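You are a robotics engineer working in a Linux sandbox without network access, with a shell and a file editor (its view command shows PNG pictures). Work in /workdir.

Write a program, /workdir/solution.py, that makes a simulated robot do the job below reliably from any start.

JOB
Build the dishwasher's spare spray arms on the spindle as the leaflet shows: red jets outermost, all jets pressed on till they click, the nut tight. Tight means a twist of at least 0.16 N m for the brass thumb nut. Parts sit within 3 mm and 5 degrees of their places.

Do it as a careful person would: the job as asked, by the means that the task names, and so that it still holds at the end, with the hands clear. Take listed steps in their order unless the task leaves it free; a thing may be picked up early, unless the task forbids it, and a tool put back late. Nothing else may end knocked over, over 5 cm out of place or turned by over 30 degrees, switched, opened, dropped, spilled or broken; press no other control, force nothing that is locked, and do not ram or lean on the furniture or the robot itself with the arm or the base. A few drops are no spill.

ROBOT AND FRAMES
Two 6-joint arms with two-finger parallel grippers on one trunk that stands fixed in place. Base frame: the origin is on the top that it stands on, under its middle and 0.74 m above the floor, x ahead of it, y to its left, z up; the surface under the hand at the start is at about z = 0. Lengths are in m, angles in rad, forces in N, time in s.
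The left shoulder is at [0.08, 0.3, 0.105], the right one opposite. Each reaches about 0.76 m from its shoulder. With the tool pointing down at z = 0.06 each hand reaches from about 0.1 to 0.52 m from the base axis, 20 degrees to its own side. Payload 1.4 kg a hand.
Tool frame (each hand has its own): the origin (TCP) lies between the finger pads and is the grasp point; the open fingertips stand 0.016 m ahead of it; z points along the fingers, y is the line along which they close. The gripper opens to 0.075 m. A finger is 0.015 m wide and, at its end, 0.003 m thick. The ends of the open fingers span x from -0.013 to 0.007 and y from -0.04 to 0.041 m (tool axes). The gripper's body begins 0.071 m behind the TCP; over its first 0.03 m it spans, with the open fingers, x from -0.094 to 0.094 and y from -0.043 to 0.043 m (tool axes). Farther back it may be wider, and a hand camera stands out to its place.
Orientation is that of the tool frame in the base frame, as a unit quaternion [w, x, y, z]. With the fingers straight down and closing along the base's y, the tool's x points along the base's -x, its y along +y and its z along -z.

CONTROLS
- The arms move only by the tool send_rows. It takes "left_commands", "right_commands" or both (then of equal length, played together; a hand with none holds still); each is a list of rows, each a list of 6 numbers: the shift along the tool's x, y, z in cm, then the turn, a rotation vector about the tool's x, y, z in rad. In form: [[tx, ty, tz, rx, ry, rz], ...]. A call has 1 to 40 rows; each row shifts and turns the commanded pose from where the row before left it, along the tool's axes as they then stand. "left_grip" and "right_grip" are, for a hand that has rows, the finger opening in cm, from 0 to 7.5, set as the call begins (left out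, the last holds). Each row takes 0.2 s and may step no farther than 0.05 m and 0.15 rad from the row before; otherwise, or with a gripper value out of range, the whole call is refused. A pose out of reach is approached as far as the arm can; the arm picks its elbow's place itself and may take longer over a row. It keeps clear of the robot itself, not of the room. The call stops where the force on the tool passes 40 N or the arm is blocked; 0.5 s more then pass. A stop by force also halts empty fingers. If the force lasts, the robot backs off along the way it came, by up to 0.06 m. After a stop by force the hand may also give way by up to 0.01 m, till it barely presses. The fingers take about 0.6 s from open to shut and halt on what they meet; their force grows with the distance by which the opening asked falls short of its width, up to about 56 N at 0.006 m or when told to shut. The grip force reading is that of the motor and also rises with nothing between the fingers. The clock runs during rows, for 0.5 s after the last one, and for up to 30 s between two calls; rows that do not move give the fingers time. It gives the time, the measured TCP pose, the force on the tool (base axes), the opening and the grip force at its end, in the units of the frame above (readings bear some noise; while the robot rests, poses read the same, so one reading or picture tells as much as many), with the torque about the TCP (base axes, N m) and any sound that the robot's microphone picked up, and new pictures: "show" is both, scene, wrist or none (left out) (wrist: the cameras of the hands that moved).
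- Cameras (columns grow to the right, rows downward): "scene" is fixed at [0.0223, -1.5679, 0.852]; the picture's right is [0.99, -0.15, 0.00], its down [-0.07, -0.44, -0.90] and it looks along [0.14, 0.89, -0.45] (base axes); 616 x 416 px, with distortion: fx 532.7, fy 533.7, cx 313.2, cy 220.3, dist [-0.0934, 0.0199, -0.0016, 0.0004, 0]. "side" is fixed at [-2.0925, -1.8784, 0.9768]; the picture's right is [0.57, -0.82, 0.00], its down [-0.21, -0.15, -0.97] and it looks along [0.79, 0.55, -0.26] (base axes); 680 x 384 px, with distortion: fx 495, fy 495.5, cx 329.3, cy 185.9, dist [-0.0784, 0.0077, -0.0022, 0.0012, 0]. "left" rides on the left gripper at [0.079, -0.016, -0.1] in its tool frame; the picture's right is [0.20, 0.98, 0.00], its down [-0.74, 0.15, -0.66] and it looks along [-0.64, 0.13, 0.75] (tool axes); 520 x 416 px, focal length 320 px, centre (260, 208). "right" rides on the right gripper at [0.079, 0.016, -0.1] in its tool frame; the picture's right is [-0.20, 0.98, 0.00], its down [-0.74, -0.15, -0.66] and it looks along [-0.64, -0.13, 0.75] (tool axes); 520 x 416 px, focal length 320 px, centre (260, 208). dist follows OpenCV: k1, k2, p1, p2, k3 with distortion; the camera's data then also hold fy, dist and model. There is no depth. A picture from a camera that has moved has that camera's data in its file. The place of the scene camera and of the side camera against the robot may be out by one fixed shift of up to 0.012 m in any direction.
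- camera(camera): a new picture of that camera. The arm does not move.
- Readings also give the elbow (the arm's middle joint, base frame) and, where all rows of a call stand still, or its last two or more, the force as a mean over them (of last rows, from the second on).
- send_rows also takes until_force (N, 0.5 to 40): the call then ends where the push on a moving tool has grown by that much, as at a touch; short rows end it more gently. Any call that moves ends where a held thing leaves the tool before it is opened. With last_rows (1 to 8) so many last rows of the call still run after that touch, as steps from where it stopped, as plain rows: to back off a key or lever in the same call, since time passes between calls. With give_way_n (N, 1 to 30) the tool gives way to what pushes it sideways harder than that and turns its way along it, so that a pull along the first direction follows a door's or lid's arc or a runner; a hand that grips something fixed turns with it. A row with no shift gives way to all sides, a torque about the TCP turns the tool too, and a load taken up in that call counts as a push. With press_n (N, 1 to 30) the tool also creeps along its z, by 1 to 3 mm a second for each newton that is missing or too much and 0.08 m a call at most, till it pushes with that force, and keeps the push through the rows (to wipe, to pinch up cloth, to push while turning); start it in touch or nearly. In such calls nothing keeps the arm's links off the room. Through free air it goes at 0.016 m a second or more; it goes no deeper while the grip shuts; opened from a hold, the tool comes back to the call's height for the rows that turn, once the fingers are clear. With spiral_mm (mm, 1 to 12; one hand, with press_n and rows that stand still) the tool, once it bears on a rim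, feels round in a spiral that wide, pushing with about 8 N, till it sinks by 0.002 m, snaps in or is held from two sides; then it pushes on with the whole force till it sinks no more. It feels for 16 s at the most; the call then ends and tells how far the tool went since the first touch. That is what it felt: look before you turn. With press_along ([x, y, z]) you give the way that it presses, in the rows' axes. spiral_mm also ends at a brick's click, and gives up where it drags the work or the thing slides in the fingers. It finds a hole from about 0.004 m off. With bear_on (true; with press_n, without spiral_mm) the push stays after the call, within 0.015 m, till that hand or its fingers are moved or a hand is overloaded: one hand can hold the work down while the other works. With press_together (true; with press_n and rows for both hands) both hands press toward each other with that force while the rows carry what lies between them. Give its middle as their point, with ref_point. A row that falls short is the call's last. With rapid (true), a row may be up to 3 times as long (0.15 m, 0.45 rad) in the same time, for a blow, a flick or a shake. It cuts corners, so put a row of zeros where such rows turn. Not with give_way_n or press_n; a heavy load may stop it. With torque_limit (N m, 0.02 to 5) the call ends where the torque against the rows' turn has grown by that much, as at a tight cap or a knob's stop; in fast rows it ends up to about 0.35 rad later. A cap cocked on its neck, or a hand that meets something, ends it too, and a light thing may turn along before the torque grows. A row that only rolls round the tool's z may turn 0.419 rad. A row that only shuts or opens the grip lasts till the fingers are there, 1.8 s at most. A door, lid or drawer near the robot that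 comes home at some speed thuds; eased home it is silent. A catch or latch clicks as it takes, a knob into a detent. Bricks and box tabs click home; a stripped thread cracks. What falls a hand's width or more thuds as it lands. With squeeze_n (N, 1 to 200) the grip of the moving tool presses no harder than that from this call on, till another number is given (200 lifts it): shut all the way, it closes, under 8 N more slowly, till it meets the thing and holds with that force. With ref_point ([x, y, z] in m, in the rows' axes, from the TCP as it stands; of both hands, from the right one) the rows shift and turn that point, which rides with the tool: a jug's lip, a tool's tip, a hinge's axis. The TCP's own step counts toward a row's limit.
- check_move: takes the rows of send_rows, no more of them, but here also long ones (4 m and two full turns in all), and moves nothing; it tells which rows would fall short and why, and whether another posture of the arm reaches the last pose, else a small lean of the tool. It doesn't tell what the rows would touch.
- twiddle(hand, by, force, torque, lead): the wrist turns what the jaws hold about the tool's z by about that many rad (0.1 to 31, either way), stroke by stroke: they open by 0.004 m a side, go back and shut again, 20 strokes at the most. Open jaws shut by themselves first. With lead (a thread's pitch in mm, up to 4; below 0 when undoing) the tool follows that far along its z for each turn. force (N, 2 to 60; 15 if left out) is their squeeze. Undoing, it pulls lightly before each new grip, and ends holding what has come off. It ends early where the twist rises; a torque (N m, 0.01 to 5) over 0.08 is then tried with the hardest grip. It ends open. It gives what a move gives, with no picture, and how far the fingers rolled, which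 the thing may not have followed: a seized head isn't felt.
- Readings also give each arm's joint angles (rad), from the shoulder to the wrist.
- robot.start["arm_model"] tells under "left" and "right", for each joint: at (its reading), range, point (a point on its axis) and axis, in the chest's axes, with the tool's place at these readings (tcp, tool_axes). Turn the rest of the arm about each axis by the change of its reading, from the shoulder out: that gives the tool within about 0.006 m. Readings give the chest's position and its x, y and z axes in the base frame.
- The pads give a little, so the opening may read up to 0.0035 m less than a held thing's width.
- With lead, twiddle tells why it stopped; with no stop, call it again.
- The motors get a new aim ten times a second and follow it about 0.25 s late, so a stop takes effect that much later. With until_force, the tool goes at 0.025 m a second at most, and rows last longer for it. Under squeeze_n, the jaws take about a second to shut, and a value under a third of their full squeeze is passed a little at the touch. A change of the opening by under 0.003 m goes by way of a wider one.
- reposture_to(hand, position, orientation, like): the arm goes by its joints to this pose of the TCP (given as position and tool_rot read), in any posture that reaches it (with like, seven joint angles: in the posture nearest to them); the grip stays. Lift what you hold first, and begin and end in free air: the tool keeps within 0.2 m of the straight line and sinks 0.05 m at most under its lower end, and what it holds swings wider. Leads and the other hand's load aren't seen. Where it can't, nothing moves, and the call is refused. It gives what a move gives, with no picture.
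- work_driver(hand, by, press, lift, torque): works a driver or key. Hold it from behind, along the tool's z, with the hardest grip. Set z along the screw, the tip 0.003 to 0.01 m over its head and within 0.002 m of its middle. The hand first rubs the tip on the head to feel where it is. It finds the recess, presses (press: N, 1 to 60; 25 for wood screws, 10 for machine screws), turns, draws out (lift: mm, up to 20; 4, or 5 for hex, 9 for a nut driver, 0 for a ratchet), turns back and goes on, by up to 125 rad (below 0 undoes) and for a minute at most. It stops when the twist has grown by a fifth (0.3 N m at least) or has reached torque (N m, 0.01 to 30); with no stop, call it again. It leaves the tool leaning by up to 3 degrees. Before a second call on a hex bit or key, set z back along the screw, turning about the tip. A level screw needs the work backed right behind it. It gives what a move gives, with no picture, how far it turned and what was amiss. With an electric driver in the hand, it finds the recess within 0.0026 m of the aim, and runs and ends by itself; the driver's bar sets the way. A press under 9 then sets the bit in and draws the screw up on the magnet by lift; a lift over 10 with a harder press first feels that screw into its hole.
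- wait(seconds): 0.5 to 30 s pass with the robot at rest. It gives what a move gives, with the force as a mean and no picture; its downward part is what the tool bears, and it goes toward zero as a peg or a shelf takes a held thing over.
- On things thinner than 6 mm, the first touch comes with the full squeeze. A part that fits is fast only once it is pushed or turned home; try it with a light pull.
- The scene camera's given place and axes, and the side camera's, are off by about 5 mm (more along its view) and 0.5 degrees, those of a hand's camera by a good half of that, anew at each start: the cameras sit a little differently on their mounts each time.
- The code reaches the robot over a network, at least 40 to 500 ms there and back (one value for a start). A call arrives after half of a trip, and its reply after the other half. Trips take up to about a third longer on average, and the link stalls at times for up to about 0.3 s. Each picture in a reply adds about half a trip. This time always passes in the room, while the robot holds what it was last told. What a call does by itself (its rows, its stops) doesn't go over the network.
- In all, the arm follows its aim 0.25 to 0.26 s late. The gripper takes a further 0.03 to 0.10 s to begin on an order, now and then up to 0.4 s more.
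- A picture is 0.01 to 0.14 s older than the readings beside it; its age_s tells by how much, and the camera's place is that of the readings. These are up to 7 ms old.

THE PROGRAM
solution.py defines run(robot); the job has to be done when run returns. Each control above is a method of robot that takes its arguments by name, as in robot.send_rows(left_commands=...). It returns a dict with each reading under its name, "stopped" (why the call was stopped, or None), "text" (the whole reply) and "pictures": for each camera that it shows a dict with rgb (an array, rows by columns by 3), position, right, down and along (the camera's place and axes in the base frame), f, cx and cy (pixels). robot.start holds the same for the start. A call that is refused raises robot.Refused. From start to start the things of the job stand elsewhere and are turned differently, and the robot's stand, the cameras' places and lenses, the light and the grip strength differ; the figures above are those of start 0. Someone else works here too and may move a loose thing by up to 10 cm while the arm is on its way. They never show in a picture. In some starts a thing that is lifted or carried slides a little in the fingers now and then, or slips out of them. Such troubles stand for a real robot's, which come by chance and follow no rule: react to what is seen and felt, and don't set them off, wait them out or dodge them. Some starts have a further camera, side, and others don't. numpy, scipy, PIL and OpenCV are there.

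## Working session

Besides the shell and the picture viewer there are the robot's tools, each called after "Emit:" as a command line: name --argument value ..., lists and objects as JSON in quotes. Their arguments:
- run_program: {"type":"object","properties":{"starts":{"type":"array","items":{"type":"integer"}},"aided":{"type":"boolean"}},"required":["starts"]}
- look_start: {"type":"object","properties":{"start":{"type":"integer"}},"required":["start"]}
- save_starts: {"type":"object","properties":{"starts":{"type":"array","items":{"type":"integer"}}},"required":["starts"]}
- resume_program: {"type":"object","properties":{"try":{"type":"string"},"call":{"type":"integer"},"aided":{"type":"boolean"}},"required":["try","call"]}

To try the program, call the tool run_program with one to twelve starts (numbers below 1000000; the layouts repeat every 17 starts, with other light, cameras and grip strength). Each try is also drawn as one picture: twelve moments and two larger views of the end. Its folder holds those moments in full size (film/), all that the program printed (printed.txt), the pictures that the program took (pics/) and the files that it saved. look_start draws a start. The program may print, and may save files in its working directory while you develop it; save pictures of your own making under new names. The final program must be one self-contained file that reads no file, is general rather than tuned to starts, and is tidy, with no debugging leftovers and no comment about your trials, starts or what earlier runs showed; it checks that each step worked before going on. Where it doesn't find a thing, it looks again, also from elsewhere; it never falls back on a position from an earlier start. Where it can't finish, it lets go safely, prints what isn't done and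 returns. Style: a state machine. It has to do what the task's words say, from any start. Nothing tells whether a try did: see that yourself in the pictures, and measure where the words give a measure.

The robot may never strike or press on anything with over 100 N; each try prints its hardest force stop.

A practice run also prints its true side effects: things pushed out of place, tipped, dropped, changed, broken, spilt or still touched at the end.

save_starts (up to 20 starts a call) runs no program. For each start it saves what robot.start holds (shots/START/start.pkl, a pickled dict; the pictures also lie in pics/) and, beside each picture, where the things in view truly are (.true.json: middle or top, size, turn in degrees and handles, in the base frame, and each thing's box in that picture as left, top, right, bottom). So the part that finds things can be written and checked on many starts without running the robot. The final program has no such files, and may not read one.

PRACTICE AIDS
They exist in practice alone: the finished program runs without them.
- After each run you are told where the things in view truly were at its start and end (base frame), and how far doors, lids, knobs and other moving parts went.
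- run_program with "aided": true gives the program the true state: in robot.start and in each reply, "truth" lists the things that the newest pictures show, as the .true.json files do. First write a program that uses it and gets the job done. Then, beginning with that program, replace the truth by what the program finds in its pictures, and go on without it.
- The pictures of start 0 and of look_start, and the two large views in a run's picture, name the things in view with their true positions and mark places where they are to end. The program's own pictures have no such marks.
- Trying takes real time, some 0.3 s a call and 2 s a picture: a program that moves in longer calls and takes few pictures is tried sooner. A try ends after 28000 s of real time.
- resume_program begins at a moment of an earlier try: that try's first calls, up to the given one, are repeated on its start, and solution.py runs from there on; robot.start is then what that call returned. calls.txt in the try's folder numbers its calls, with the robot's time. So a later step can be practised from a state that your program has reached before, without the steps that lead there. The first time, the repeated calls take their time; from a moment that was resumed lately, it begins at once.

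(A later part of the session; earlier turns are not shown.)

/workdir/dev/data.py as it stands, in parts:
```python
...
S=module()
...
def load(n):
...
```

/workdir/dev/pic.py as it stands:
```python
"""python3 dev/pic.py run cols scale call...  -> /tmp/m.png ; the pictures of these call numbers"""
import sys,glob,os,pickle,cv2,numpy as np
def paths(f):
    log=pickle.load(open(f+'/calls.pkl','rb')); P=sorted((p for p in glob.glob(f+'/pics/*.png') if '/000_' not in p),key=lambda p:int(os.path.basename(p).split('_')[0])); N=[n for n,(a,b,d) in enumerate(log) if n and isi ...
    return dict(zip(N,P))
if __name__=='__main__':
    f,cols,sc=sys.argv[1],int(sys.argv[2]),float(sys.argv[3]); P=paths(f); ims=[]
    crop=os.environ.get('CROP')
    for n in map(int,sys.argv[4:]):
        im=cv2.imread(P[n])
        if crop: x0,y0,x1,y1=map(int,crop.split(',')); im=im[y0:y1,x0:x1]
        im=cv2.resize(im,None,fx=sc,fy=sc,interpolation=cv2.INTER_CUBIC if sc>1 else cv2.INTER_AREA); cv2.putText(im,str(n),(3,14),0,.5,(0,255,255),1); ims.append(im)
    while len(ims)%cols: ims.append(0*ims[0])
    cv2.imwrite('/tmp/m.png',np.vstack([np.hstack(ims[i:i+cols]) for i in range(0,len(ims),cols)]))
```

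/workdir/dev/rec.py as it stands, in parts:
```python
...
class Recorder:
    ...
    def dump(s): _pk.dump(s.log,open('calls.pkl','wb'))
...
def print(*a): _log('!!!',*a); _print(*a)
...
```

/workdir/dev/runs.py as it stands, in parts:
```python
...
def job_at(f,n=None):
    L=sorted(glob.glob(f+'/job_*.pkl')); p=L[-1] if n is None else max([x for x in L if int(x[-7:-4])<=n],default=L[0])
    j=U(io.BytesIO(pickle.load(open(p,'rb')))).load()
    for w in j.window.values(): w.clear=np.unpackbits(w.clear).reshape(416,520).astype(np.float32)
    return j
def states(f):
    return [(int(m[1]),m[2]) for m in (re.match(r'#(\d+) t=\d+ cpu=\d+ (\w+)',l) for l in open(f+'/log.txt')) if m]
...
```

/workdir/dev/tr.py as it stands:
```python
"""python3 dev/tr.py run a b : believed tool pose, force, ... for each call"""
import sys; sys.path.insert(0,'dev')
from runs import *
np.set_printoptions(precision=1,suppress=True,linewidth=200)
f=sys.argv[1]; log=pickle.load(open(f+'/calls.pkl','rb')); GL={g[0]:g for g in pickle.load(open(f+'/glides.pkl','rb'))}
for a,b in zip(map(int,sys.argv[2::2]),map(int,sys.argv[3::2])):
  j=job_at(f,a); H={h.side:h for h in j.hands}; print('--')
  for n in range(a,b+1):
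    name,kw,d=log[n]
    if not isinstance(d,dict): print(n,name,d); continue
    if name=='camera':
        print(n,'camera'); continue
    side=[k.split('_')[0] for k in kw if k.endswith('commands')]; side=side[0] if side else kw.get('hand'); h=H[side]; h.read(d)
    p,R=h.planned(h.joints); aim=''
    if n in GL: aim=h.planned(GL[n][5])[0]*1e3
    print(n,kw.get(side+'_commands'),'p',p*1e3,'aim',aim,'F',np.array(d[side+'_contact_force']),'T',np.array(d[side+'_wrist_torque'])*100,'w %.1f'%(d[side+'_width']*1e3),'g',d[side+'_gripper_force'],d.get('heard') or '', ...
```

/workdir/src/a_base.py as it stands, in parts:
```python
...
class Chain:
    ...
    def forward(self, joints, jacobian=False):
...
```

```bash
cd /workdir; cat > dev/ev_sag2.py <<'E'
import sys; sys.path.insert(0,'dev')
from runs import *
np.set_printoptions(precision=1,suppress=True,linewidth=200)
ALL={}
for f in sys.argv[1:]:
    GL=pickle.load(open(f+'/glides.pkl','rb')); st=states(f); J=job_at(f); log=pickle.load(open(f+'/calls.pkl','rb'))
    stop=min([n for n,(a,b,d) in enumerate(log) if n and isinstance(d,dict) and d.get('stopped')]+[9999])
    for h in J.hands:
        R=[]; last=None
        for n,side,ln,calm,before,aim,sag,q,op in GL:
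            if side!=h.side or calm!=12 or n>stop: continue
            s=[x for k,x in st if k<n][-1]
            if s not in('FETCH','GRASP','CARRY','PRESS'): continue
            R.append(np.r_[n,aim+sag-q,q,aim-before,sag,ln,s in('FETCH','CARRY')])
        if len(R)>25: ALL[f,h.side]=(h,np.array(R))
def feats(h,q):
    _,axes,cols=h.chain.forward(q,True)
    lever=cols[:,2,:]+np.cross(cols[:,3:,:],(axes@S.HAND_MIDDLE)[...,None],axis=-2)[:,2,:]
    return lever
for (f,side),(h,R) in ALL.items():
    need=R[:,1:7]*1e3; q=R[:,7:13]; lever=feats(h,q); print(f[-7:],side,len(R),'mean',need.mean(0),'sd',need.std(0))
    out=[]
    for j in range(6):
        X=np.c_[np.ones(len(q)),q-q.mean(0)]; c=np.linalg.lstsq(X,need[:,j],rcond=None)[0]; out.append((need[:,j]-X@c).std())
        if len(sys.argv)<5: print('    j',j,c)
    print('      residual, linear in q',np.array(out))
pickle.dump({k:v[1] for k,v in ALL.items()},open('/tmp/sag.pkl','wb'))
E
python3 dev/ev_sag2.py runs/027_*; python3 dev/ev_sag2.py runs/027_start29 runs/027_start18
```

```text
start18 right 243 mean [  8.2 -11.4  17.2 -18.2   3.   -0.7] sd [ 7.5 13.4 12.5  7.8  6.8  5.1]
      residual, linear in q [6.  8.5 9.9 6.6 4.2 3.8]
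start19 right 53 mean [ 4.  -5.9  0.9 -2.   6.1  4.3] sd [3.1 7.5 9.8 7.5 6.8 4.9]
      residual, linear in q [2.  4.4 8.5 6.  4.9 4. ]
start19 left 122 mean [  4.5   4.  -12.3   2.7  -1.5   2.8] sd [2.6 7.1 6.5 5.8 6.  3.4]
      residual, linear in q [2.2 4.6 5.3 4.9 3.8 2.5]
start21 right 62 mean [ -2.3  -0.8 -10.    2.5  -0.2  -3.3] sd [3.  8.  9.2 5.3 5.7 3.5]
      residual, linear in q [1.9 6.6 6.1 4.5 3.6 2.4]
start21 left 83 mean [-0.5  1.8 -6.5 -0.1  4.  -2.1] sd [2.3 8.1 6.4 3.9 4.6 3.2]
      residual, linear in q [1.7 4.8 4.6 3.  2.8 2.5]
start22 right 85 mean [-3.6 -3.7  0.  -3.8 -0.2 -2.9] sd [ 4.8  9.4 12.3  7.8  3.8  4.8]
      residual, linear in q [4.3 6.1 9.2 5.3 3.  4.3]
start22 left 55 mean [-0.7 -3.4 -1.8 -4.  -0.1 -3.5] sd [2.7 7.8 6.5 8.  5.1 2.6]
      residual, linear in q [2.6 5.5 4.9 5.2 2.8 2.5]
start23 right 110 mean [-1.  -1.4  0.4 -1.3  1.  -2.7] sd [3.  7.9 5.9 3.7 3.6 4.3]
      residual, linear in q [2.4 6.5 5.4 3.1 2.5 4. ]
start24 right 33 mean [ 3.3  0.2 -9.4  1.9 -1.2  3.6] sd [2.6 7.8 4.5 3.3 3.3 4.1]
      residual, linear in q [1.  4.7 4.1 2.1 1.9 1.4]
start24 left 45 mean [ 2.7 -3.1  1.8 -4.6  2.9  1. ] sd [2.2 7.5 3.1 3.3 4.9 5. ]
      residual, linear in q [1.7 4.3 2.8 2.6 3.1 3.8]
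start25 right 157 mean [ -2.7  -6.3  11.1 -12.7   2.5  -3.7] sd [ 4.5 12.4 11.  16.7 10.6  7.2]
      residual, linear in q [ 3.1 11.7  9.1 12.8  9.1  6.1]
start26 right 87 mean [-0.8  3.3 -3.3 -7.7 -0.6  3.6] sd [ 4.4  9.4 10.5  6.4  4.3  5. ]
      residual, linear in q [3.1 6.7 6.7 4.5 2.8 3.8]
start26 left 43 mean [ 2.8 -5.9 -0.5 -7.3  0.4  1.1] sd [1.6 9.7 5.4 3.8 4.6 3.2]
      residual, linear in q [1.3 5.7 4.5 3.7 2.7 2.3]
start27 right 117 mean [ 7.6  0.9 -8.5 -0.9  3.   4.3] sd [ 3.9 10.   9.3  4.8  4.7  4.6]
      residual, linear in q [3.  7.1 6.4 4.  3.3 3.3]
start28 right 146 mean [  1.1 -12.3  -0.6   6.5  -2.8   2.3] sd [4.5 8.1 9.7 7.8 4.3 5.6]
      residual, linear in q [2.6 6.4 6.5 6.  3.  4.1]
start29 left 120 mean [  6.2 -13.7  12.4 -10.6   4.    2.8] sd [ 4.3 11.6  9.9  5.1  6.2  5.9]
      residual, linear in q [3.4 6.8 7.1 3.9 3.7 4.5]
start29 left 120 mean [  6.2 -13.7  12.4 -10.6   4.    2.8] sd [ 4.3 11.6  9.9  5.1  6.2  5.9]
    j 0 [  6.2   3.9 -16.4 -16.2  -8.    0.9  -0.2]
    j 1 [-13.7   2.5  75.7  74.9  18.4  -4.8   2.2]
    j 2 [ 12.4   1.3 -22.4 -33.   -8.9 -12.7   3.1]
    j 3 [-10.6  -0.8  11.3  16.9   8.2   9.   -0.8]
    j 4 [  4.    4.6 -11.3 -12.1  -8.2   7.2   3.8]
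    j 5 [ 2.8  0.3 -0.5 -2.1 -0.4 -9.   7.1]
      residual, linear in q [3.4 6.8 7.1 3.9 3.7 4.5]
start18 right 243 mean [  8.2 -11.4  17.2 -18.2   3.   -0.7] sd [ 7.5 13.4 12.5  7.8  6.8  5.1]
    j 0 [  8.2   8.1 -24.9 -22.1  -3.8   0.8  -1.1]
    j 1 [-11.4   1.5 116.4 105.9  36.6   7.    0.4]
    j 2 [ 17.2  -0.3 -96.9 -91.8 -50.1 -15.3   1.8]
    j 3 [-18.2   2.1  48.6  48.5  38.8   9.3  -2.4]
    j 4 [ 3.  10.8 -7.6 -8.3  4.  12.4  0.5]
    j 5 [-0.7  7.3  3.3  5.2 14.5  8.  -1. ]
      residual, linear in q [6.  8.5 9.9 6.6 4.2 3.8]
```

```bash
cd /workdir; cat > /tmp/a.py <<'E'
import sys; sys.path.insert(0,'dev')
from runs import *
np.set_printoptions(precision=0,suppress=True,linewidth=200)
A=pickle.load(open('/tmp/sag.pkl','rb'))
for key in [('runs/027_start18','right'),('runs/027_start29','left'),('runs/027_start28','right')]:
    R=A[key]; h=[h for h in job_at(key[0]).hands if h.side==key[1]][0]; print(key)
    q=R[:,7:13]; need=R[:,1:7]; _,ax,cols=h.chain.forward(q,True); c=np.einsum('nij,nj->ni',cols,need)*1e3
    for i in range(0,len(R),12):
        s=slice(i,i+12); print(int(R[i,0]),'need',need[s].mean(0)*1e3,'cart',c[s].mean(0),'sd',c[s].std(0)[:3],'tool',np.einsum('ni,nij->nj',c[s,:3],ax[s]).mean(0))
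E
python3 /tmp/a.py
```

```text
('runs/027_start18', 'right')
83 need [ 0.  1. -4. -1.  1.  1.] cart [ 1.  1.  1.  2. -4. -0.] sd [1. 1. 3.] tool [-1. -0. -0.]
123 need [ 1.  5. -1. -6. -1. -1.] cart [ 1.  1. -2.  3. -2.  3.] sd [1. 1. 2.] tool [-1. -0.  2.]
153 need [ 4.  2.  1. -6.  2.  0.] cart [-0.  1. -1. -2. -6.  3.] sd [1. 1. 3.] tool [-0.  1.  1.]
196 need [  2.  -3.   9. -11.   1.   1.] cart [-0.  0. -1. -0. -5.  2.] sd [1. 1. 1.] tool [-0.  1.  1.]
247 need [  5.  -7.  12. -15.   4.   3.] cart [ -1.   1.  -1.   1. -11.   2.] sd [1. 1. 2.] tool [0. 2. 1.]
288 need [  6.  -7.  15. -15.   3.  -0.] cart [-1.  1. -2. -2. -8.  6.] sd [1. 1. 1.] tool [1. 1. 1.]
353 need [  6.  -6.  15. -17.   5.   0.] cart [-1.  1. -2. -2. -9.  6.] sd [1. 1. 1.] tool [1. 1. 2.]
397 need [  3. -12.  22. -21.   2.  -3.] cart [ -1.   1.  -1.   1. -12.   5.] sd [0. 1. 3.] tool [ 0. -0.  1.]
453 need [  7. -16.  20. -24.   3.  -1.] cart [  0.   3.   2.   5. -19.   7.] sd [1. 1. 4.] tool [-0.  3. -2.]
491 need [ 10.  -7.  14. -19.   3.   1.] cart [  0.   2.  -1.  -2. -13.   8.] sd [1. 1. 2.] tool [1. 2. 1.]
536 need [  9.  -6.  13. -19.   4.  -2.] cart [  0.   1.  -1.  -2. -12.  10.] sd [2. 1. 2.] tool [1. 2. 1.]
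581 need [  9.  -5.  17. -21.   6.  -2.] cart [ -1.   2.  -3.  -5. -12.  10.] sd [2. 1. 3.] tool [1. 2. 3.]
619 need [  9. -10.  15. -20.   3.  -1.] cart [  1.   1.  -0.  -3. -16.  10.] sd [2. 1. 2.] tool [1. 2. 0.]
679 need [  8. -12.  15. -20.   2.  -4.] cart [  1.   2.   1.  -2. -18.  10.] sd [1. 1. 2.] tool [ 1.  2. -1.]
715 need [ 14. -22.  24. -23.   7.   0.] cart [ -2.   5.   4.   4. -22.  11.] sd [1. 1. 4.] tool [-1.  3. -4.]
745 need [ 12. -16.  22. -22.   3.  -2.] cart [ -3.   3.  -1.  -1. -20.  13.] sd [3. 2. 4.] tool [-1.  4.  1.]
785 need [ 23. -15.  26. -23.  12.   6.] cart [ -5.   3.  -3.  -2. -16.  15.] sd [2. 1. 1.] tool [2. 5. 2.]
811 need [ 18. -30.  33. -23.   6.   4.] cart [ -4.   4.  -1.  -2. -20.  14.] sd [1. 1. 1.] tool [ 4.  4. -0.]
848 need [ 11. -32.  33. -23.   1.  -4.] cart [ -3.   3.   1.  -3. -22.  14.] sd [2. 2. 2.] tool [ 3.  3. -2.]
880 need [  5. -25.  37. -31.  -5.  -8.] cart [ -2.   2.   1.  -2. -21.  14.] sd [3. 3. 4.] tool [ 1.  3. -1.]
918 need [ 11. -35.  39. -29.   0.  -3.] cart [ -3.   3.   2.  -0. -27.  14.] sd [3. 1. 3.] tool [ 0.  5. -2.]
('runs/027_start29', 'left')
83 need [ 2. -3.  4. -6.  2.  0.] cart [ 0. -0.  0. -0. -4. -1.] sd [1. 1. 2.] tool [-1. -0.  0.]
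128 need [ 3. -7.  8. -9. -1. -5.] cart [-1. -1.  0. -6. -6. -8.] sd [1. 1. 4.] tool [-0. -1.  0.]
170 need [ 4. -8.  8. -9.  2.  3.] cart [-1. -1.  1. -3. -8. -1.] sd [1. 1. 3.] tool [-1. -1. -1.]
200 need [  3. -10.   9. -11.   3.   1.] cart [  0.  -1.   1.  -5. -12.  -1.] sd [1. 1. 2.] tool [-1. -0. -1.]
235 need [  3.  -8.  10. -11.  -0.   0.] cart [-0. -1.  0. -3. -9. -2.] sd [1. 1. 2.] tool [-1. -1.  0.]
273 need [  6. -17.  16. -14.   5.   5.] cart [ -1.  -2.   4.  -6. -14.   1.] sd [1. 1. 4.] tool [-2. -2. -3.]
299 need [ 10. -27.  25. -17.   5.   4.] cart [ -3.  -3.   6.  -9. -17.  -4.] sd [1. 1. 4.] tool [-4. -3. -5.]
341 need [ 12. -12.   9.  -8.   7.   7.] cart [ -3.  -2.   1.  -2. -12.  -3.] sd [1. 1. 2.] tool [-0. -1. -2.]
379 need [ 11. -27.  22. -12.  11.   5.] cart [ -2.  -2.   7.  -1. -22.  -3.] sd [1. 1. 3.] tool [-0. -2. -7.]
413 need [ 10. -19.  12.  -9.   7.   7.] cart [ -2.  -3.   5.  -4. -16.   1.] sd [1. 1. 3.] tool [-3. -3. -3.]Traceback (most recent call last):
  File "/tmp/a.py", line 6, in <module>
    R=A[key]; h=[h for h in job_at(key[0]).hands if h.side==key[1]][0]; print(key)
      ~^^^^^
KeyError: ('runs/027_start28', 'right')
```

```bash
cd /workdir; grep -m3 -n reposture runs/027_start29/calls.txt | cut -c1-200; sed -n 1,6p runs/027_start29/calls.txt | cut -c1-120; awk '/^#590 t/{p=1} p' runs/027_start29/log.txt | cut -c1-150 | grep -v "^      look.*new \[\]$" | head -75
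```

```text
2:2 2.4 s reposture_to
4:4 4.8 s reposture_to
1 1.6 s send_rows
2 2.4 s reposture_to
3 4.0 s send_rows
4 4.8 s reposture_to
5 7.1 s send_rows
6 10.3 s send_rows
#590 t=1637 cpu=138 START_NUT
      settle #592 z 141 miss [0.4 0.2 0.4] sag [  4.  11. -15.  20.  14.  20.]
      regrip #596 z 105.5 [1.9 0.2 3. ] twist before [-0.01, -0.08, -0.05] w 0.0299
!!! stopped: the fingers lost the nut
#597 t=1661 cpu=138 RECOVER
#600 t=1666 cpu=139 CHOOSE
#600 t=1666 cpu=139 REACH_NUT
      settle #602 z 148 miss [0.4 0.3 1.1] sag [ 4.  9. -9. 13. 10. 19.]
      settle #605 z 128 miss [0.7 0.6 1.3] sag [  3.  20. -12.  20.  14.  20.]
      regrip #606 z 105.2 [-0.5 -0.1  0. ] twist before [-0.04, 0.06, -0.04] w 0.045
!!! stopped: the fingers lost the nut
#607 t=1692 cpu=139 RECOVER
#610 t=1697 cpu=140 CHOOSE
#610 t=1697 cpu=140 REACH_NUT
      settle #612 z 148 miss [ 0.8 -0.3  1.1] sag [ 4.  8. -8. 13. 11. 19.]
      settle #614 z 128 miss [-0.1 -0.3  1.3] sag [  3.  18. -13.  20.  14.  20.]
      regrip #615 z 104.9 [-0.2 -0.3  1.6] twist before [-0.03, 0.01, -0.08] w 0.0459
!!! stopped: the fingers lost the nut
#616 t=1720 cpu=140 RECOVER
#619 t=1724 cpu=140 CHOOSE
#619 t=1724 cpu=140 REACH_NUT
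      settle #621 z 147 miss [-0.9 -0.1  0.8] sag [  3.  13. -15.  16.  12.  18.]
      settle #623 z 127 miss [ 0.4 -0.4  1.2] sag [  2.  20. -16.  20.  16.  20.]
      regrip #624 z 104.6 [ 0.  -0.6  0.1] twist before [-0.02, 0.03, -0.04] w 0.0456
      regrip #626 z 104.3 [ 2.3  1.8 -2.4] twist before [0.01, -0.03, 0.06] w 0.0302
      regrip #628 z 104.0 [ 1.1  0.3 -0.8] twist before [0.04, -0.07, 0.09] w 0.0302
      regrip #630 z 103.7 [ 0.6 -0.5 -0.4] twist before [0.04, -0.05, 0.09] w 0.0301
      regrip #632 z 103.3 [-0.3  0.7 -0.7] twist before [0.06, -0.09, 0.11] w 0.0302
      regrip #634 z 103.0 [-0.3  0.2  0.5] twist before [0.05, -0.06, 0.1] w 0.0303
!!! stopped: the fingers lost the nut
#635 t=1791 cpu=141 RECOVER
#638 t=1795 cpu=141 CHOOSE
#638 t=1795 cpu=141 REACH_NUT
      settle #640 z 145 miss [-1.2  0.2  0.3] sag [  3.  14. -18.  18.  12.  19.]
      settle #643 z 125 miss [ 1.4 -0.6  2.5] sag [  1.  20. -18.  20.  15.  20.]
      regrip #644 z 102.7 [ 0.5 -0.7  1.6] twist before [-0.02, -0.01, 0.03] w 0.0459
      regrip #646 z 102.4 [0.3 0.2 0.1] twist before [0.06, -0.06, 0.09] w 0.0299
      regrip #648 z 102.1 [-0.2  0.   0.3] twist before [0.04, -0.05, 0.03] w 0.0302
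      regrip #650 z 101.8 [-1.   0.2 -0.3] twist before [0.04, -0.08, 0.07] w 0.0305
      regrip #652 z 101.5 [-0.7 -0.   0.1] twist before [-0.02, -0.05, 0.09] w 0.03
      regrip #654 z 101.2 [-0.4  0.7 -0.2] twist before [0.03, -0.09, 0.09] w 0.0301
      regrip #656 z 100.8 [-0.1  0.   0.1] twist before [0.01, -0.05, 0.05] w 0.03
      regrip #658 z 100.5 [-0.1  0.3  0.7] twist before [0.03, -0.06, 0.09] w 0.0302
      regrip #660 z 100.2 [-0.   0.3 -0.2] twist before [0.04, -0.08, 0.08] w 0.0302
      regrip #662 z 99.9 [-0.8  0.8  0.6] twist before [0.04, -0.08, 0.07] w 0.0305
      regrip #664 z 99.6 [-0.2 -0.1  0.6] twist before [0.02, -0.1, 0.07] w 0.03
      regrip #666 z 99.3 [-0.5  0.5  0.4] twist before [0.05, -0.1, 0.11] w 0.0304
      regrip #668 z 99.3 [-0.5  0.4  0.8] twist before [0.0, -0.07, 0.09] w 0.0304
      regrip #670 z 99.3 [ 0.1 -0.  -0.1] twist before [0.06, -0.09, 0.06] w 0.0303
      regrip #672 z 99.3 [-0.9  0.6  0.3] twist before [0.03, -0.1, 0.09] w 0.0301
      regrip #674 z 99.3 [-1.3  0.5 -0.2] twist before [0.06, -0.09, 0.05] w 0.0303
      regrip #676 z 99.3 [-0.1 -0.3  0.1] twist before [0.06, -0.07, 0.07] w 0.0304
      regrip #678 z 99.3 [ 0.2  0.6 -0.2] twist before [0.02, -0.02, 0.1] w 0.0303
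      regrip #680 z 99.3 [-0.5 -0.4  0. ] twist before [0.06, -0.05, 0.04] w 0.0304
      regrip #682 z 99.3 [-0.3 -0.3  0.1] twist before [-0.01, -0.11, 0.08] w 0.0302
      regrip #684 z 99.3 [-0.2  0.4 -0.4] twist before [0.02, -0.09, 0.09] w 0.03
      regrip #686 z 99.3 [-0.4  0.4  0.3] twist before [0.01, -0.06, 0.08] w 0.0304
      regrip #688 z 99.3 [-1.   0.9  0. ] twist before [0.05, -0.05, 0.05] w 0.0304
      regrip #690 z 99.3 [-0.4 -0.2 -0.2] twist before [0.06, -0.09, 0.07] w 0.0303
      regrip #692 z 99.3 [-0.   0.1 -0.7] twist before [0.04, -0.08, 0.09] w 0.0302
      regrip #694 z 99.3 [ 0.  -0.4  0.6] twist before [0.01, -0.13, 0.06] w 0.0304
      regrip #696 z 99.3 [ 0.4 -0.3  0.2] twist before [0.03, -0.07, 0.07] w 0.0303
      regrip #698 z 99.3 [-0.2  0.6  0.2] twist before [0.03, -0.09, 0.08] w 0.0304
      regrip #700 z 99.3 [-0.8  0.8 -0.5] twist before [0.01, -0.13, 0.09] w 0.0304
      regrip #702 z 99.3 [-0.1 -0.1 -0.2] twist before [0.03, -0.1, 0.06] w 0.0302
      regrip #704 z 99.3 [-0.6  0.5 -0.4] twist before [0.04, -0.08, 0.05] w 0.0299
      regrip #706 z 99.3 [-0.6  0.2 -0.2] twist before [0.04, -0.07, 0.07] w 0.0305
      regrip #708 z 99.3 [1.  0.  0.8] twist before [0.03, -0.1, 0.1] w 0.0301
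      regrip #710 z 99.3 [-0.9  0.7 -0.7] twist before [0.05, -0.07, 0.07] w 0.0303
      regrip #712 z 99.3 [-0.7  0.6  0.2] twist before [0.05, -0.08, 0.07] w 0.0303
      regrip #714 z 99.3 [ 0.   0.6 -0.1] twist before [0.02, -0.07, 0.14] w 0.0303
!!! can't go on: too many tries at screwing the nut down
#715 t=2129 cpu=143 GIVE_UP
!!! not done: tightening the nut
```

```bash
cd /workdir; for s in 19 21; do n=$(grep -n "plan brass" runs/027_start$s/log.txt | tail -1 | cut -d: -f1); tail -n +$n runs/027_start$s/log.txt | cut -c1-150 | grep -v "^      look.*new \[\]$" | head -62; echo; done
```

```text
   plan brass thumb nut right cost 1.0 tilt 0.60 open 45 at [ 327.6 -232.9   18. ] yaw 15 -> [388.6  90.9 100. ] 
#569 t=1678 cpu=130 FETCH
      settle #572 z 65 miss [ 1.1 -0.1 -1.4] sag [ 9. -9.  4. -1. 10.  3.]
    true-believed [-0.5 -0.3  0.5] tilt 0 yaw 11.0
#573 t=1692 cpu=131 GRASP
      settle #574 z 37 miss [ 1.2 -0.3  2.1] sag [13. -8.  8. -4. 15.  5.]
      settle #575 z 25 miss [-0.6 -0.6 -1.3] sag [ 14. -10.   7.  -3.  14.   8.]
      held #577 shift [0.4 0.1 0.4] foot [ 5.2  0.1 22.5] w 31.0 true-believed [-0.1 -0.3  0.2] tilt 0 yaw 11.0
#577 t=1703 cpu=131 CARRY
      settle #581 z 145 miss [-0.6 -2.1 -2.2] sag [  7. -15.   3. -13.  -9.  -4.]
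      held #582 shift [-0.1 -0.  -0.1] foot [ 5.1  0.1 22.4] w 31.0 true-believed [ 1.9 -2.  -0.8] tilt 1 yaw 85.0
      goal shift [-1.3 -0.3 -0.8] 
#582 t=1718 cpu=132 START_NUT
      settle #585 z 136 miss [-0.9 -0.1 -1.9] sag [  9. -15.  -4.  -9.  -2.   2.]
!!! the thread didn't take the nut
#589 t=1742 cpu=132 CARRY
      settle #593 z 145 miss [1.  1.  3.3] sag [  8. -16.  11. -14.  11.  12.]
      held #594 shift [0.1 0.1 0.1] foot [ 5.2  0.2 22.5] w 31.0 true-believed [ 1.1 -1.5 -1. ] tilt 0 yaw 86.0
      goal shift [-0.1 -0.8 -1.1] 
#594 t=1753 cpu=133 START_NUT
      settle #597 z 135 miss [ 0.4 -0.1  4.1] sag [12.  1.  0. -2. 12.  8.]
!!! the thread didn't take the nut
#601 t=1777 cpu=133 CARRY
      settle #605 z 144 miss [-0.  -1.1  0.6] sag [  7.  -7. -11.  -5.   4.   9.]
      held #606 shift [ 0.  -0.1  0. ] foot [ 5.2  0.1 22.5] w 30.9 true-believed [ 1.4 -1.6 -1. ] tilt 0 yaw 86.0
      goal shift [-0.6 -0.5 -0.9] 
#606 t=1789 cpu=134 START_NUT
      settle #609 z 136 miss [1.2 0.9 1.6] sag [  6. -13.  -9.  -3.  -7.   8.]
      regrip #613 z 105.3 [ 3.1  3.  10.7] twist before [-0.28, 0.08, -0.08] w 0.0309
!!! stopped: the fingers lost the nut
#614 t=1818 cpu=134 RECOVER
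#617 t=1824 cpu=134 CHOOSE
#617 t=1824 cpu=134 REACH_NUT
      settle #620 z 147 miss [2.3 0.1 0.5] sag [ 5. -9.  4.  1. -2. -4.]
      settle #623 z 127 miss [1.1 1.3 4.8] sag [  9. -16.  13.  -7.   3.   4.]
      regrip #624 z 105.0 [-2.  -2.2 -6. ] twist before [-0.04, -0.01, 0.02] w 0.045
      regrip #626 z 104.7 [0.3 0.7 4.2] twist before [-0.14, 0.07, 0.11] w 0.0314
      regrip #628 z 104.4 [-0.8  0.4  1.1] twist before [-0.2, 0.07, 0.19] w 0.031
      regrip #630 z 104.1 [0.2 0.8 1.4] twist before [-0.25, 0.02, 0.15] w 0.0312
      regrip #632 z 103.7 [-1.  -0.9  0.3] twist before [-0.22, 0.02, 0.15] w 0.031
      regrip #634 z 103.4 [-0.7 -0.6 -0.1] twist before [-0.18, 0.02, 0.11] w 0.031
      regrip #636 z 103.1 [-1.   2.3 -0.2] twist before [-0.18, -0.01, 0.14] w 0.0309
      regrip #638 z 102.8 [-0.2 -0.3  0. ] twist before [-0.19, 0.01, 0.12] w 0.0313
      regrip #640 z 102.5 [-0.3 -1.3 -0.5] twist before [-0.16, -0.05, 0.17] w 0.0308
      regrip #642 z 102.2 [ 1.8 -0.3  0.1] twist before [-0.12, 0.0, 0.07] w 0.0306
      regrip #644 z 101.9 [-1.1  0.2 -0.8] twist before [-0.12, 0.04, 0.11] w 0.0306
      regrip #646 z 101.6 [-1.6  2.6 -1.1] twist before [-0.32, -0.03, 0.16] w 0.0301
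      regrip #648 z 101.2 [ 0.6 -2.1 -0.5] twist before [-0.36, 0.0, 0.14] w 0.0304
      regrip #650 z 100.9 [-1.  -0.3  0.7] twist before [-0.31, 0.04, 0.14] w 0.0304
      regrip #652 z 100.6 [ 0.7  0.2 -0.7] twist before [-0.33, 0.03, 0.14] w 0.0304
      regrip #654 z 100.3 [ 0.7 -1.3  0.3] twist before [-0.4, 0.06, 0.12] w 0.0303
      regrip #656 z 100.0 [-0.6 -0.3  0.3] twist before [-0.36, 0.05, 0.14] w 0.0306
      regrip #658 z 99.7 [ 0.5  0.  -0. ] twist before [-0.41, 0.08, 0.09] w 0.0304
      regrip #660 z 99.4 [-0.9  1.6  0.3] twist before [-0.4, 0.02, 0.15] w 0.0305
      regrip #662 z 99.1 [ 0.8 -0.5 -0.1] twist before [-0.43, 0.1, 0.11] w 0.0304
      regrip #664 z 99.1 [ 1.2 -0.5 -0.2] twist before [-0.26, -0.06, 0.12] w 0.0304
      regrip #666 z 99.1 [-1.9 -0.7 -0.1] twist before [-0.42, 0.05, 0.1] w 0.0302
      regrip #668 z 99.1 [ 0.2 -0.7 -0.8] twist before [-0.36, 0.04, 0.12] w 0.0303
      regrip #670 z 99.1 [ 0.6 -0.2  1.1] twist before [-0.37, 0.06, 0.19] w 0.0307
#671 t=2062 cpu=135 TIGHTEN
      regrip #672 z 99.1 [-1.2 -0.5  0.3] twist before [0.0, -0.01, 0.53] w 0.0306
#676 t=2075 cpu=136 CHECK_STACK

   plan brass thumb nut right cost 1.1 tilt 0.45 open 45 at [ 422.6 -134.8   17.8] yaw 120 -> [388.3  39.2 100. ] 
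#577 t=1793 cpu=133 FETCH
      settle #581 z 65 miss [ 0.3 -0.6 -0.7] sag [  3.   9. -12.   9.  -9.  -2.]
    true-believed [1.5 0.8 0.7] tilt 0 yaw -92.0
#582 t=1816 cpu=134 GRASP
      settle #583 z 37 miss [ 0.1 -0.5  1.2] sag [  4.  11. -11.   7.  -9.  -3.]
      settle #584 z 25 miss [-0.5 -0.8 -0.2] sag [  5.  12. -14.   8.  -7.  -1.]
      held #586 shift [ 0.9 -0.2  0.9] foot [ 5.4 -0.2 23.9] w 30.9 true-believed [1.2 0.1 1. ] tilt 0 yaw -92.0
#586 t=1828 cpu=134 CARRY
      settle #590 z 148 miss [-2.1  1.2 -6.4] sag [ -4.  -7. -20.   9.   1.  -2.]
      held #591 shift [-0.1  0.2 -0.1] foot [ 5.4 -0.  23.8] w 30.9 true-believed [-0.5  0.2 -0.3] tilt 1 yaw -122.0
      goal shift [ 0.8 -1.  -1. ] 
#591 t=1844 cpu=134 START_NUT
      settle #594 z 138 miss [-0.3 -1.4  0.8] sag [ -1.   3. -20.  12.   2.  -5.]
      regrip #598 z 105.2 [ 1.3 -0.4  3.6] twist before [-0.25, 0.14, -0.02] w 0.0309
      regrip #600 z 104.9 [1.  0.5 1.6] twist before [0.06, 0.03, 0.11] w 0.03
      regrip #602 z 104.6 [-1.  -0.6  2. ] twist before [-0.23, -0.02, 0.13] w 0.0305
      regrip #604 z 104.2 [0.2 0.4 1.1] twist before [-0.13, -0.09, 0.1] w 0.0302
      regrip #606 z 103.9 [ 0.  -0.8  1.1] twist before [-0.22, 0.0, 0.15] w 0.0301
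      regrip #608 z 103.6 [ 0.3 -0.   0.6] twist before [-0.23, 0.01, 0.13] w 0.03
      regrip #610 z 103.3 [0.7 0.7 0.2] twist before [-0.2, 0.04, 0.1] w 0.0303
      regrip #612 z 103.0 [-0.3 -0.7  0.6] twist before [-0.18, 0.05, 0.11] w 0.0307
      regrip #614 z 102.7 [ 0.4  0.8 -0.3] twist before [-0.22, 0.07, 0.11] w 0.0305
      regrip #616 z 102.4 [ 0.5 -0.3  0.7] twist before [-0.3, 0.07, 0.13] w 0.0304
      regrip #618 z 102.1 [-0.5 -0.2  0.6] twist before [-0.17, 0.04, 0.12] w 0.0305
      regrip #620 z 101.7 [ 0.   0.1 -0.2] twist before [-0.21, 0.05, 0.13] w 0.0301
      regrip #622 z 101.4 [ 0.1 -0.8  0.3] twist before [-0.25, 0.03, 0.11] w 0.0307
      regrip #624 z 101.1 [ 0.3 -0.3 -0.6] twist before [-0.2, 0.03, 0.15] w 0.0302
      regrip #626 z 100.8 [-0.3 -0.3  0.6] twist before [-0.23, 0.09, 0.1] w 0.0305
      regrip #628 z 100.5 [ 0.6 -0.1  0. ] twist before [-0.21, 0.03, 0.11] w 0.0304
      regrip #630 z 100.2 [ 0.4 -0.6  0.6] twist before [-0.21, 0.04, 0.09] w 0.0302
      regrip #632 z 99.9 [-0.1  0.5  0.8] twist before [-0.2, 0.03, 0.15] w 0.0303
      regrip #634 z 99.6 [0.3 1.3 1.2] twist before [-0.21, 0.04, 0.11] w 0.0304
      regrip #636 z 99.2 [-0.8  0.1  1.5] twist before [-0.22, 0.05, 0.11] w 0.0304
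      regrip #638 z 99.0 [ 0.7 -0.4  0.5] twist before [-0.23, 0.03, 0.1] w 0.0305
      regrip #640 z 99.0 [ 0.4 -0.   1.3] twist before [-0.23, 0.02, 0.08] w 0.0304
      regrip #642 z 99.0 [-0.1  0.1  1.4] twist before [-0.11, 0.08, 0.17] w 0.0302
      regrip #644 z 99.0 [-0.4 -0.1  2.6] twist before [-0.2, 0.02, 0.15] w 0.0301
      #645 HEARD None STOP stopped in row 20 (right hand): the held thing left the tool; the commanded pose is now the measured one
!!! stopped: stopped in row 20 (right hand): the held thing left the tool; the commanded pose is now the measured one
#645 t=2087 cpu=135 RECOVER
#648 t=2092 cpu=136 CHOOSE
#648 t=2092 cpu=136 REACH_NUT
      settle #651 z 142 miss [0.2 1.6 2.9] sag [-3. -6.  6. -7.  8. 19.]
      settle #654 z 122 miss [-0.4 -0.8 -0.6] sag [ -3. -10.   4.  -9.  19.  20.]
      regrip #655 z 99.0 [-1.4 -0.1 -5. ] twist before [-0.03, 0.01, -0.02] w 0.0447
#656 t=2123 cpu=136 TIGHTEN
      regrip #657 z 99.0 [2.  0.3 3.6] twist before [0.08, -0.03, 0.37] w 0.0311
#663 t=2140 cpu=136 CHECK_STACK
#664 t=2140 cpu=137 CHOOSE
#664 t=2140 cpu=137 INSPECT
!!! done
```

```bash
cd /workdir; CROP=130,40,390,248 python3 dev/pic.py runs/027_start29 4 1.5 452 456 465 482 487 491 586 590; grep -n "" runs/027_start29/calls.txt | sed -n '596,598p;607p;635p' ; python3 dev/tr.py runs/027_start29 592 597 606 607 634 635; ls runs/027_start29 | head -20 | tr '\n' ' '; ls runs/027_start29/film
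```

```text
596:596 1656.8 s send_rows
597:597 1661.4 s send_rows
598:598 1663.0 s send_rows
607:607 1692.3 s send_rows
635:635 1790.6 s send_rows
--
592 15 p [384.7 137.1 141.7] aim [384.4 137.2 141.4] F [ 2.6 -0.7 -0.5] T [-5.  3. -4.] w 29.9 g 54.2  
593 12 p [384.3 137.1 130. ] aim [384.4 137.2 129.4] F [ 2.2 -1.2 -0.4] T [-4.  7. -3.] w 29.9 g 53.6  
594 15 p [388.4 144.6 125.3] aim  F [-6.7  1.7 -4.7] T [ 1. -4. 12.] w 29.9 g 53.9  
595 3 p [388.3 143.8 125.7] aim [388.3 144.3 125.5] F [-0.5  0.3 -0.4] T [-1. -8. -5.] w 29.9 g 54.0  
596 18 p [386.8 137.6 130.7] aim  F [-5.   3.8 -3.5] T [-6. -3. -8.] w 45.8 g 0.0  
597 20 p [388.1 143.1 131. ] aim  F [-6.7  1.2 -3.8] T [ 4. -9. 12.] w 0.0 g 28.2  
--
606 5 p [384.6 137.6 127.4] aim  F [ 4.1 -1.8  2.4] T [ 1.  8. -2.] w 45.0 g 0.1  
607 20 p [388.9 144.2 126.9] aim  F [-5.9  1.   0.3] T [ 4. -6.  8.] w 18.7 g 31.4  
--
634 18 p [384.7 137.5 125.7] aim  F [-4.8  3.8 -3.4] T [ -5.  -2. -10.] w 45.0 g 0.0  
635 20 p [389.5 143.6 126.9] aim  F [-6.   1.3  0.2] T [ 5. -9. 10.] w 18.7 g 31.3  
calls.pkl calls.txt film film.png glides.pkl job_081.pkl job_103.pkl job_122.pkl job_142.pkl job_146.pkl job_148.pkl job_168.pkl job_188.pkl job_209.pkl job_229.pkl job_249.pkl job_269.pkl job_292.pkl job_313.pkl job_337.pkl 00_0s.png
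01_53s.png
02_99s.png
03_204s.png
04_339s.png
05_478s.png
06_747s.png
07_982s.png
08_1208s.png
09_1491s.png
10_1747s.png
11_2140s.png
```

View /tmp/m.png

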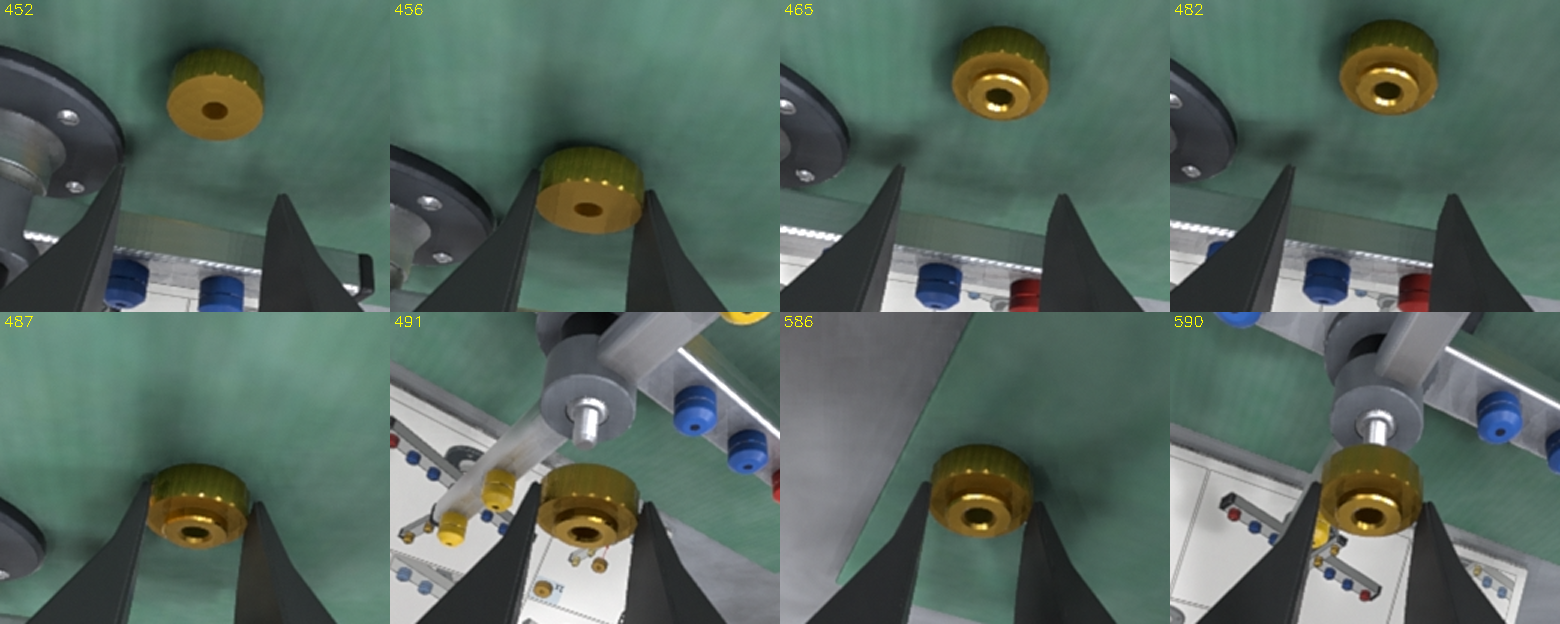

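```bash
cd /workdir; grep -n -B14 -A3 "doesn't slide" runs/027_start21/log.txt | cut -c1-180 | head -60; echo; grep -B12 -A3 "doesn't slide" runs/027_start24/log.txt | cut -c1-180 | head -50; echo; echo slides; for f in runs/027_*; do awk -v f=$f '/^#/{st=$4} /held #/ && st=="CARRY"{ s=$0; sub(/.*shift /,"",s); if (s ~ /^None/) print f,$0; else { gsub(/[\[\]]/," ",s); split(s,a," "); if (a[1]^2+a[2]^2+a[3]^2>0.8) print f,$0 } }' $f/log.txt | cut -c10-150; done
```

```text
285-      held #394 shift [0.1 0.1 0.2] foot [ 5.8  0.1 24.3] w 30.9 true-believed [ 1.1 -0.9  2.1] tilt 1 yaw -179.0
286-#394 t=1193 cpu=109 CARRY
287-      settle #398 z 148 miss [-0.4 -1.  -4.5] sag [  1. -11. -18.  -2.  11.  -3.]
288-      look #399 spindle [] arms [('wide', 269.9, [(-90.0, 0)])] new []
289-      held #399 shift [-0.6 -0.1 -0.9] foot [ 5.2  0.  23.4] w 31.2 true-believed [1.3 0.1 0.5] tilt 20 yaw -175.0
290-      goal shift [0. 0. 0.] 
291-#399 t=1209 cpu=110 THREAD
292-      settle #402 z 138 miss [ 0.2 -0.9  0.7] sag [ -3.  -9. -20.   2.  -3.  -5.]
293-      settle #403 z 125 miss [-1.4  0.3 -1.9] sag [ -6. -11. -20.   1.  -5.  -5.]
294-      settle #405 z 115 miss [-1.1  0.7  7.5] sag [ -8.   9. -11.  -8.  -3.  -8.]
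295-      settle #407 z 115 miss [-2.   0.9  8. ] sag [-10.   9.  -8. -12.  -2.  -8.]
296-      settle #409 z 115 miss [-1.   0.8  7.8] sag [-7.  8. -9. -8.  2. -4.]
297-      settle #411 z 115 miss [-0.2  2.2  7.8] sag [-8.  3. -2. -4.  3. -8.]
298-      settle #413 z 115 miss [-1.4  2.8  7.5] sag [-11.   7. -10.   1.   2.  -8.]
299:!!! the thin rinse arm doesn't slide down
300-#414 t=1267 cpu=110 CARRY
301-      settle #418 z 147 miss [-1.5 -0.1  0.5] sag [ -5.  -8. -20.   6.   8.  -6.]
302-      look #419 spindle [] arms [('wide', 270.0, [(-90.0, 0)])] new []
303-      held #419 shift [-0.1  0.3 -0.1] foot [ 5.1  0.3 23.2] w 31.2 true-believed [0.5 0.5 0.6] tilt 20 yaw -173.0
304-      goal shift [0. 0. 0.] 
305-#419 t=1278 cpu=111 THREAD
306-      settle #422 z 138 miss [-1.4 -0.6  0.5] sag [-10.  -1. -20.   5.  10.  -9.]
307-      settle #424 z 125 miss [-1.9 -0.8 -0.2] sag [-11.  -4. -18. -13.  15. -10.]
308-      settle #426 z 115 miss [-2.2 -0.1  7.8] sag [-13.  16.  -7. -20.  20.  -6.]
309-      settle #428 z 115 miss [-1.7  0.1  7.8] sag [-13.  19. -12. -20.  20.  -6.]
310-      settle #430 z 115 miss [-0.3 -0.6  7.8] sag [ -9.  20. -15. -17.  19.  -4.]
311-      settle #432 z 115 miss [0.9 1.  7.9] sag [-10.  16. -10. -10.  15.  -6.]
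312-      settle #434 z 115 miss [-0.4  1.9  7.7] sag [-15.  18. -13.  -8.  18.  -8.]
313:!!! the thin rinse arm doesn't slide down
314-#435 t=1340 cpu=111 CARRY
315-      settle #439 z 147 miss [ 2.1  0.1 -1.8] sag [ -3. -16. -20.   3.   5.  -3.]
316-      look #440 spindle [] arms [('wide', 270.1, [(-90.0, 0)])] new []
317-      held #440 shift [ 0.  -0.1  0.1] foot [ 5.1  0.2 23.3] w 31.2 true-believed [ 1.9 -0.2  0. ] tilt 20 yaw -173.0
318-      goal shift [0. 0. 0.] 
319-#440 t=1351 cpu=112 THREAD
320-      settle #442 z 138 miss [ 0.1 -0.2  1.8] sag [ -2. -15. -18.  -0.   3.  -2.]
321-      settle #443 z 125 miss [ 0.2 -1.1 -0.1] sag [ -0. -15. -18.  -2.   5.  -2.]
322-      settle #445 z 115 miss [-1.4  0.6  3.4] sag [ -5.  -5. -16.  -6.   8.  -4.]
323-      settle #447 z 106 miss [-1.7  1.  10.8] sag [ -7.  20.  -1. -20.  11.  -3.]
324-      settle #449 z 106 miss [-4.6  0.7 10.5] sag [-14.  20.  -5. -20.  13.  -6.]
325-      settle #451 z 106 miss [-3.2 -0.7 10.4] sag [ -9.  20.  -5. -20.  13.  -1.]
326-      settle #453 z 106 miss [-1.7  0.5 10. ] sag [ -8.  20.  -8. -16.   9.  -4.]
327-      settle #455 z 106 miss [-2.9  1.7  9.9] sag [-12.  20.  -4. -19.  12.  -6.]
328:!!! the thin rinse arm doesn't slide down
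329-#456 t=1413 cpu=113 FIND_SPOT
330-#456 t=1413 cpu=113 CARRY
331-      settle #459 z 66 miss [ 0.9 -1.5  1. ] sag [ -3.   1. -11.  -4.  -7.  -7.]

      settle #93 z 142 miss [-0.1  0.1 -3.8] sag [  3. -12.  -5.   0.   3.   2.]
      look #94 spindle [(array([-0.2, -0.5]), 0.74)] arms [] new []
      held #94 shift [-0.2  0.  -0.3] foot [ 2.   0.3 18.4] w 32.1 true-believed [ 1.   1.4 -1. ] tilt 0 yaw 94.0
      goal shift [-0.1 -0.5 -0.2] 
#94 t=227 cpu=42 THREAD
      settle #96 z 132 miss [-0.1  0.4 -0.4] sag [  0. -15.  -5.  -4.  -1.  -1.]
      settle #97 z 119 miss [-0.2 -1.1  0.4] sag [  2. -13.  -7.  -4.  -0.  -0.]
      settle #99 z 109 miss [-1.4  0.3  6. ] sag [  2.   4.  -4. -11.   4.   2.]
      settle #101 z 109 miss [-2.6  0.1  6.1] sag [ -0.   7.  -7. -15.   5.  -2.]
      settle #103 z 109 miss [-1.2 -1.4  6.1] sag [  4.   7.  -7. -14.   5.   2.]
      settle #105 z 109 miss [ 0.6 -0.3  4.8] sag [ 5. -0. -3. -6.  4.  1.]
      settle #107 z 109 miss [-0.7  0.8  4.5] sag [  0.   2. -10.   0.   6.  -3.]
!!! the slide ring doesn't slide down
#108 t=282 cpu=43 CARRY
      settle #112 z 141 miss [ 0.5 -0.1 -1.6] sag [  3. -13. -10.   2.  -4.  -2.]
      look #113 spindle [(array([ 0.1, -0.5]), 0.75)] arms [] new []
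      held #113 shift [-0.1 -0.2 -0.3] foot [ 1.9  0.1 18.1] w 32.1 true-believed [ 0.9  3.1 -1.7] tilt 0 yaw 108.0
      goal shift [ 0.2 -0.4 -0.1] 
#113 t=294 cpu=43 THREAD
      settle #114 z 132 miss [ 0.8 -0.5  1.9] sag [  4. -13.  -6.  -1.  -5.  -3.]
      settle #115 z 119 miss [-0.6 -1.  -0.7] sag [  4. -14.  -5.  -5.  -5.  -3.]
      settle #117 z 109 miss [-0.4  0.8  8.7] sag [  4.   8.   3. -10.  -2.   0.]
      settle #119 z 109 miss [-0.   1.5  8.9] sag [ 2.  7.  3. -5.  2. -1.]
      settle #121 z 109 miss [0.9 0.4 9. ] sag [ 6. 11. -3. -1.  1.  5.]
      settle #123 z 109 miss [2.4 1.9 9. ] sag [7. 7. 1. 7. 3. 6.]
      settle #125 z 109 miss [1.1 3.  8.8] sag [ 2. 10. -4. 13. -2. -3.]
!!! the slide ring doesn't slide down
#126 t=346 cpu=44 CARRY
      settle #130 z 141 miss [-0.7 -0.9 -3.2] sag [  6. -11. -15.   0.   5.   5.]
      look #131 spindle [(array([-0.8, -0. ]), 0.78)] arms [] new []

slides
start18       held #463 shift [ 3.  -1.8  3.9] foot [15.5 -6.6 33.3] w 16.4 true-believed [ 5.7  2.  13.6] tilt 10 yaw -62.0
start18       held #489 shift [-3.   2.  -3.8] foot [12.5 -4.6 29.3] w 16.4 true-believed [3.4 1.2 9.4] tilt 10 yaw -62.0
start18       held #503 shift [-0.3  5.2  0.6] foot [12.1  0.6 29.9] w 16.4 true-believed [0.9 1.4 9.3] tilt 10 yaw 28.0
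start19       held #487 shift [-0.3  0.9 -0.1] foot [11.2 -3.3 20.9] w 12.2 true-believed [-0.3  2.9 -0.2] tilt 0 yaw -148.0
start19       held #530 shift [ 0.4 -0.9  0.2] foot [11.5 -4.1 21.1] w 12.2 true-believed [-2.4  1.9  0.7] tilt 1 yaw -89.0
start21       held #115 shift [-1.2 -5.  -0.7] foot [ 3.  -5.1 18.3] w 16.8 true-believed [ 3.5  3.6 -3.2] tilt 0 yaw 147.0
start21       held #399 shift [-0.6 -0.1 -0.9] foot [ 5.2  0.  23.4] w 31.2 true-believed [1.3 0.1 0.5] tilt 20 yaw -175.0
start22       held #134 shift [ 1.4 -2.6  1.2] foot [ 3.9  0.  21.5] w 12.2 true-believed [-3.8 -0.9  0.7] tilt 1 yaw 150.0
start22       held #154 shift [-1.8 -3.6 -1.6] foot [ 1.5 -1.5 18.5] w 12.3 true-believed [-1.4  1.8 -4.7] tilt 1 yaw -168.0
start24       held #213 shift [0.9 3.  1.7] foot [ 4.  -0.2 21.4] w 12.5 true-believed [-0.4  1.7 -1. ] tilt 0 yaw 41.0
start25       held #423 shift [ 1.3 -0.3  3.4] foot [ 1.7 -1.  26.4] w 12.1 true-believed [-1.3  1.   3.9] tilt 28 yaw -104.0
start25       held #444 shift [0.7 0.1 1.6] foot [ 2.4 -2.5 20.3] w 15.2 true-believed [-14.3   1.8  10.1] tilt 1 yaw -141.0
start25       held #459 shift [ 0.5 -0.1  0.9] foot [ 2.9 -2.7 21.2] w 15.2 true-believed [-14.4   1.4  10.7] tilt 4 yaw -142.0
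start25       held #564 shift [-0.9 -0.9 -1.6] foot [ 6.1 -2.8 22.8] w 15.3 true-believed [-15.7  -2.   10.1] tilt 17 yaw -123.0
start25       held #579 shift [ 1.9 -3.9  1.7] foot [ 8.  -6.7 24.6] w 15.3 true-believed [-14.5   1.1   6.2] tilt 31 yaw -123.0
start25       held #594 shift None foot [ 8.  -6.7 24.6] w 15.3 true-believed [-14.9   2.    5. ] tilt 32 yaw -121.0
start25       held #599 shift None foot [ 8.  -6.7 24.6] w 15.3 true-believed [ -8.7 -11.3   6.1] tilt 29 yaw -63.0
start27       held #165 shift [ 3.4 -1.8  4.1] foot [ 7.1  0.8 24.7] w 11.9 true-believed [-0.5  1.3  2.3] tilt 0 yaw -166.0
start29       held #160 shift [ 0.7 -0.1  2. ] foot [ 3.2 -0.  28.4] w 43.0 true-believed [-0.7  1.3 -0.5] tilt 1 yaw -92.0
start29       held #423 shift [-1.4 -3.7 -0.7] foot [ 7.6  0.5 21.9] w 12.0 true-believed [-1.6  1.1 -0.3] tilt 1 yaw -53.0
start29       held #428 shift [ 0.6 -4.   1.2] foot [ 8.2 -3.5 23.1] w 12.0 true-believed [-0.7  4.2  1.1] tilt 1 yaw -38.0
start29       held #521 shift [-1.4  0.8 -2.5] foot [ 3.  -1.2 21.4] w 30.2 true-believed [ 1.5 -3.1 -2. ] tilt 180 yaw -89.0
```

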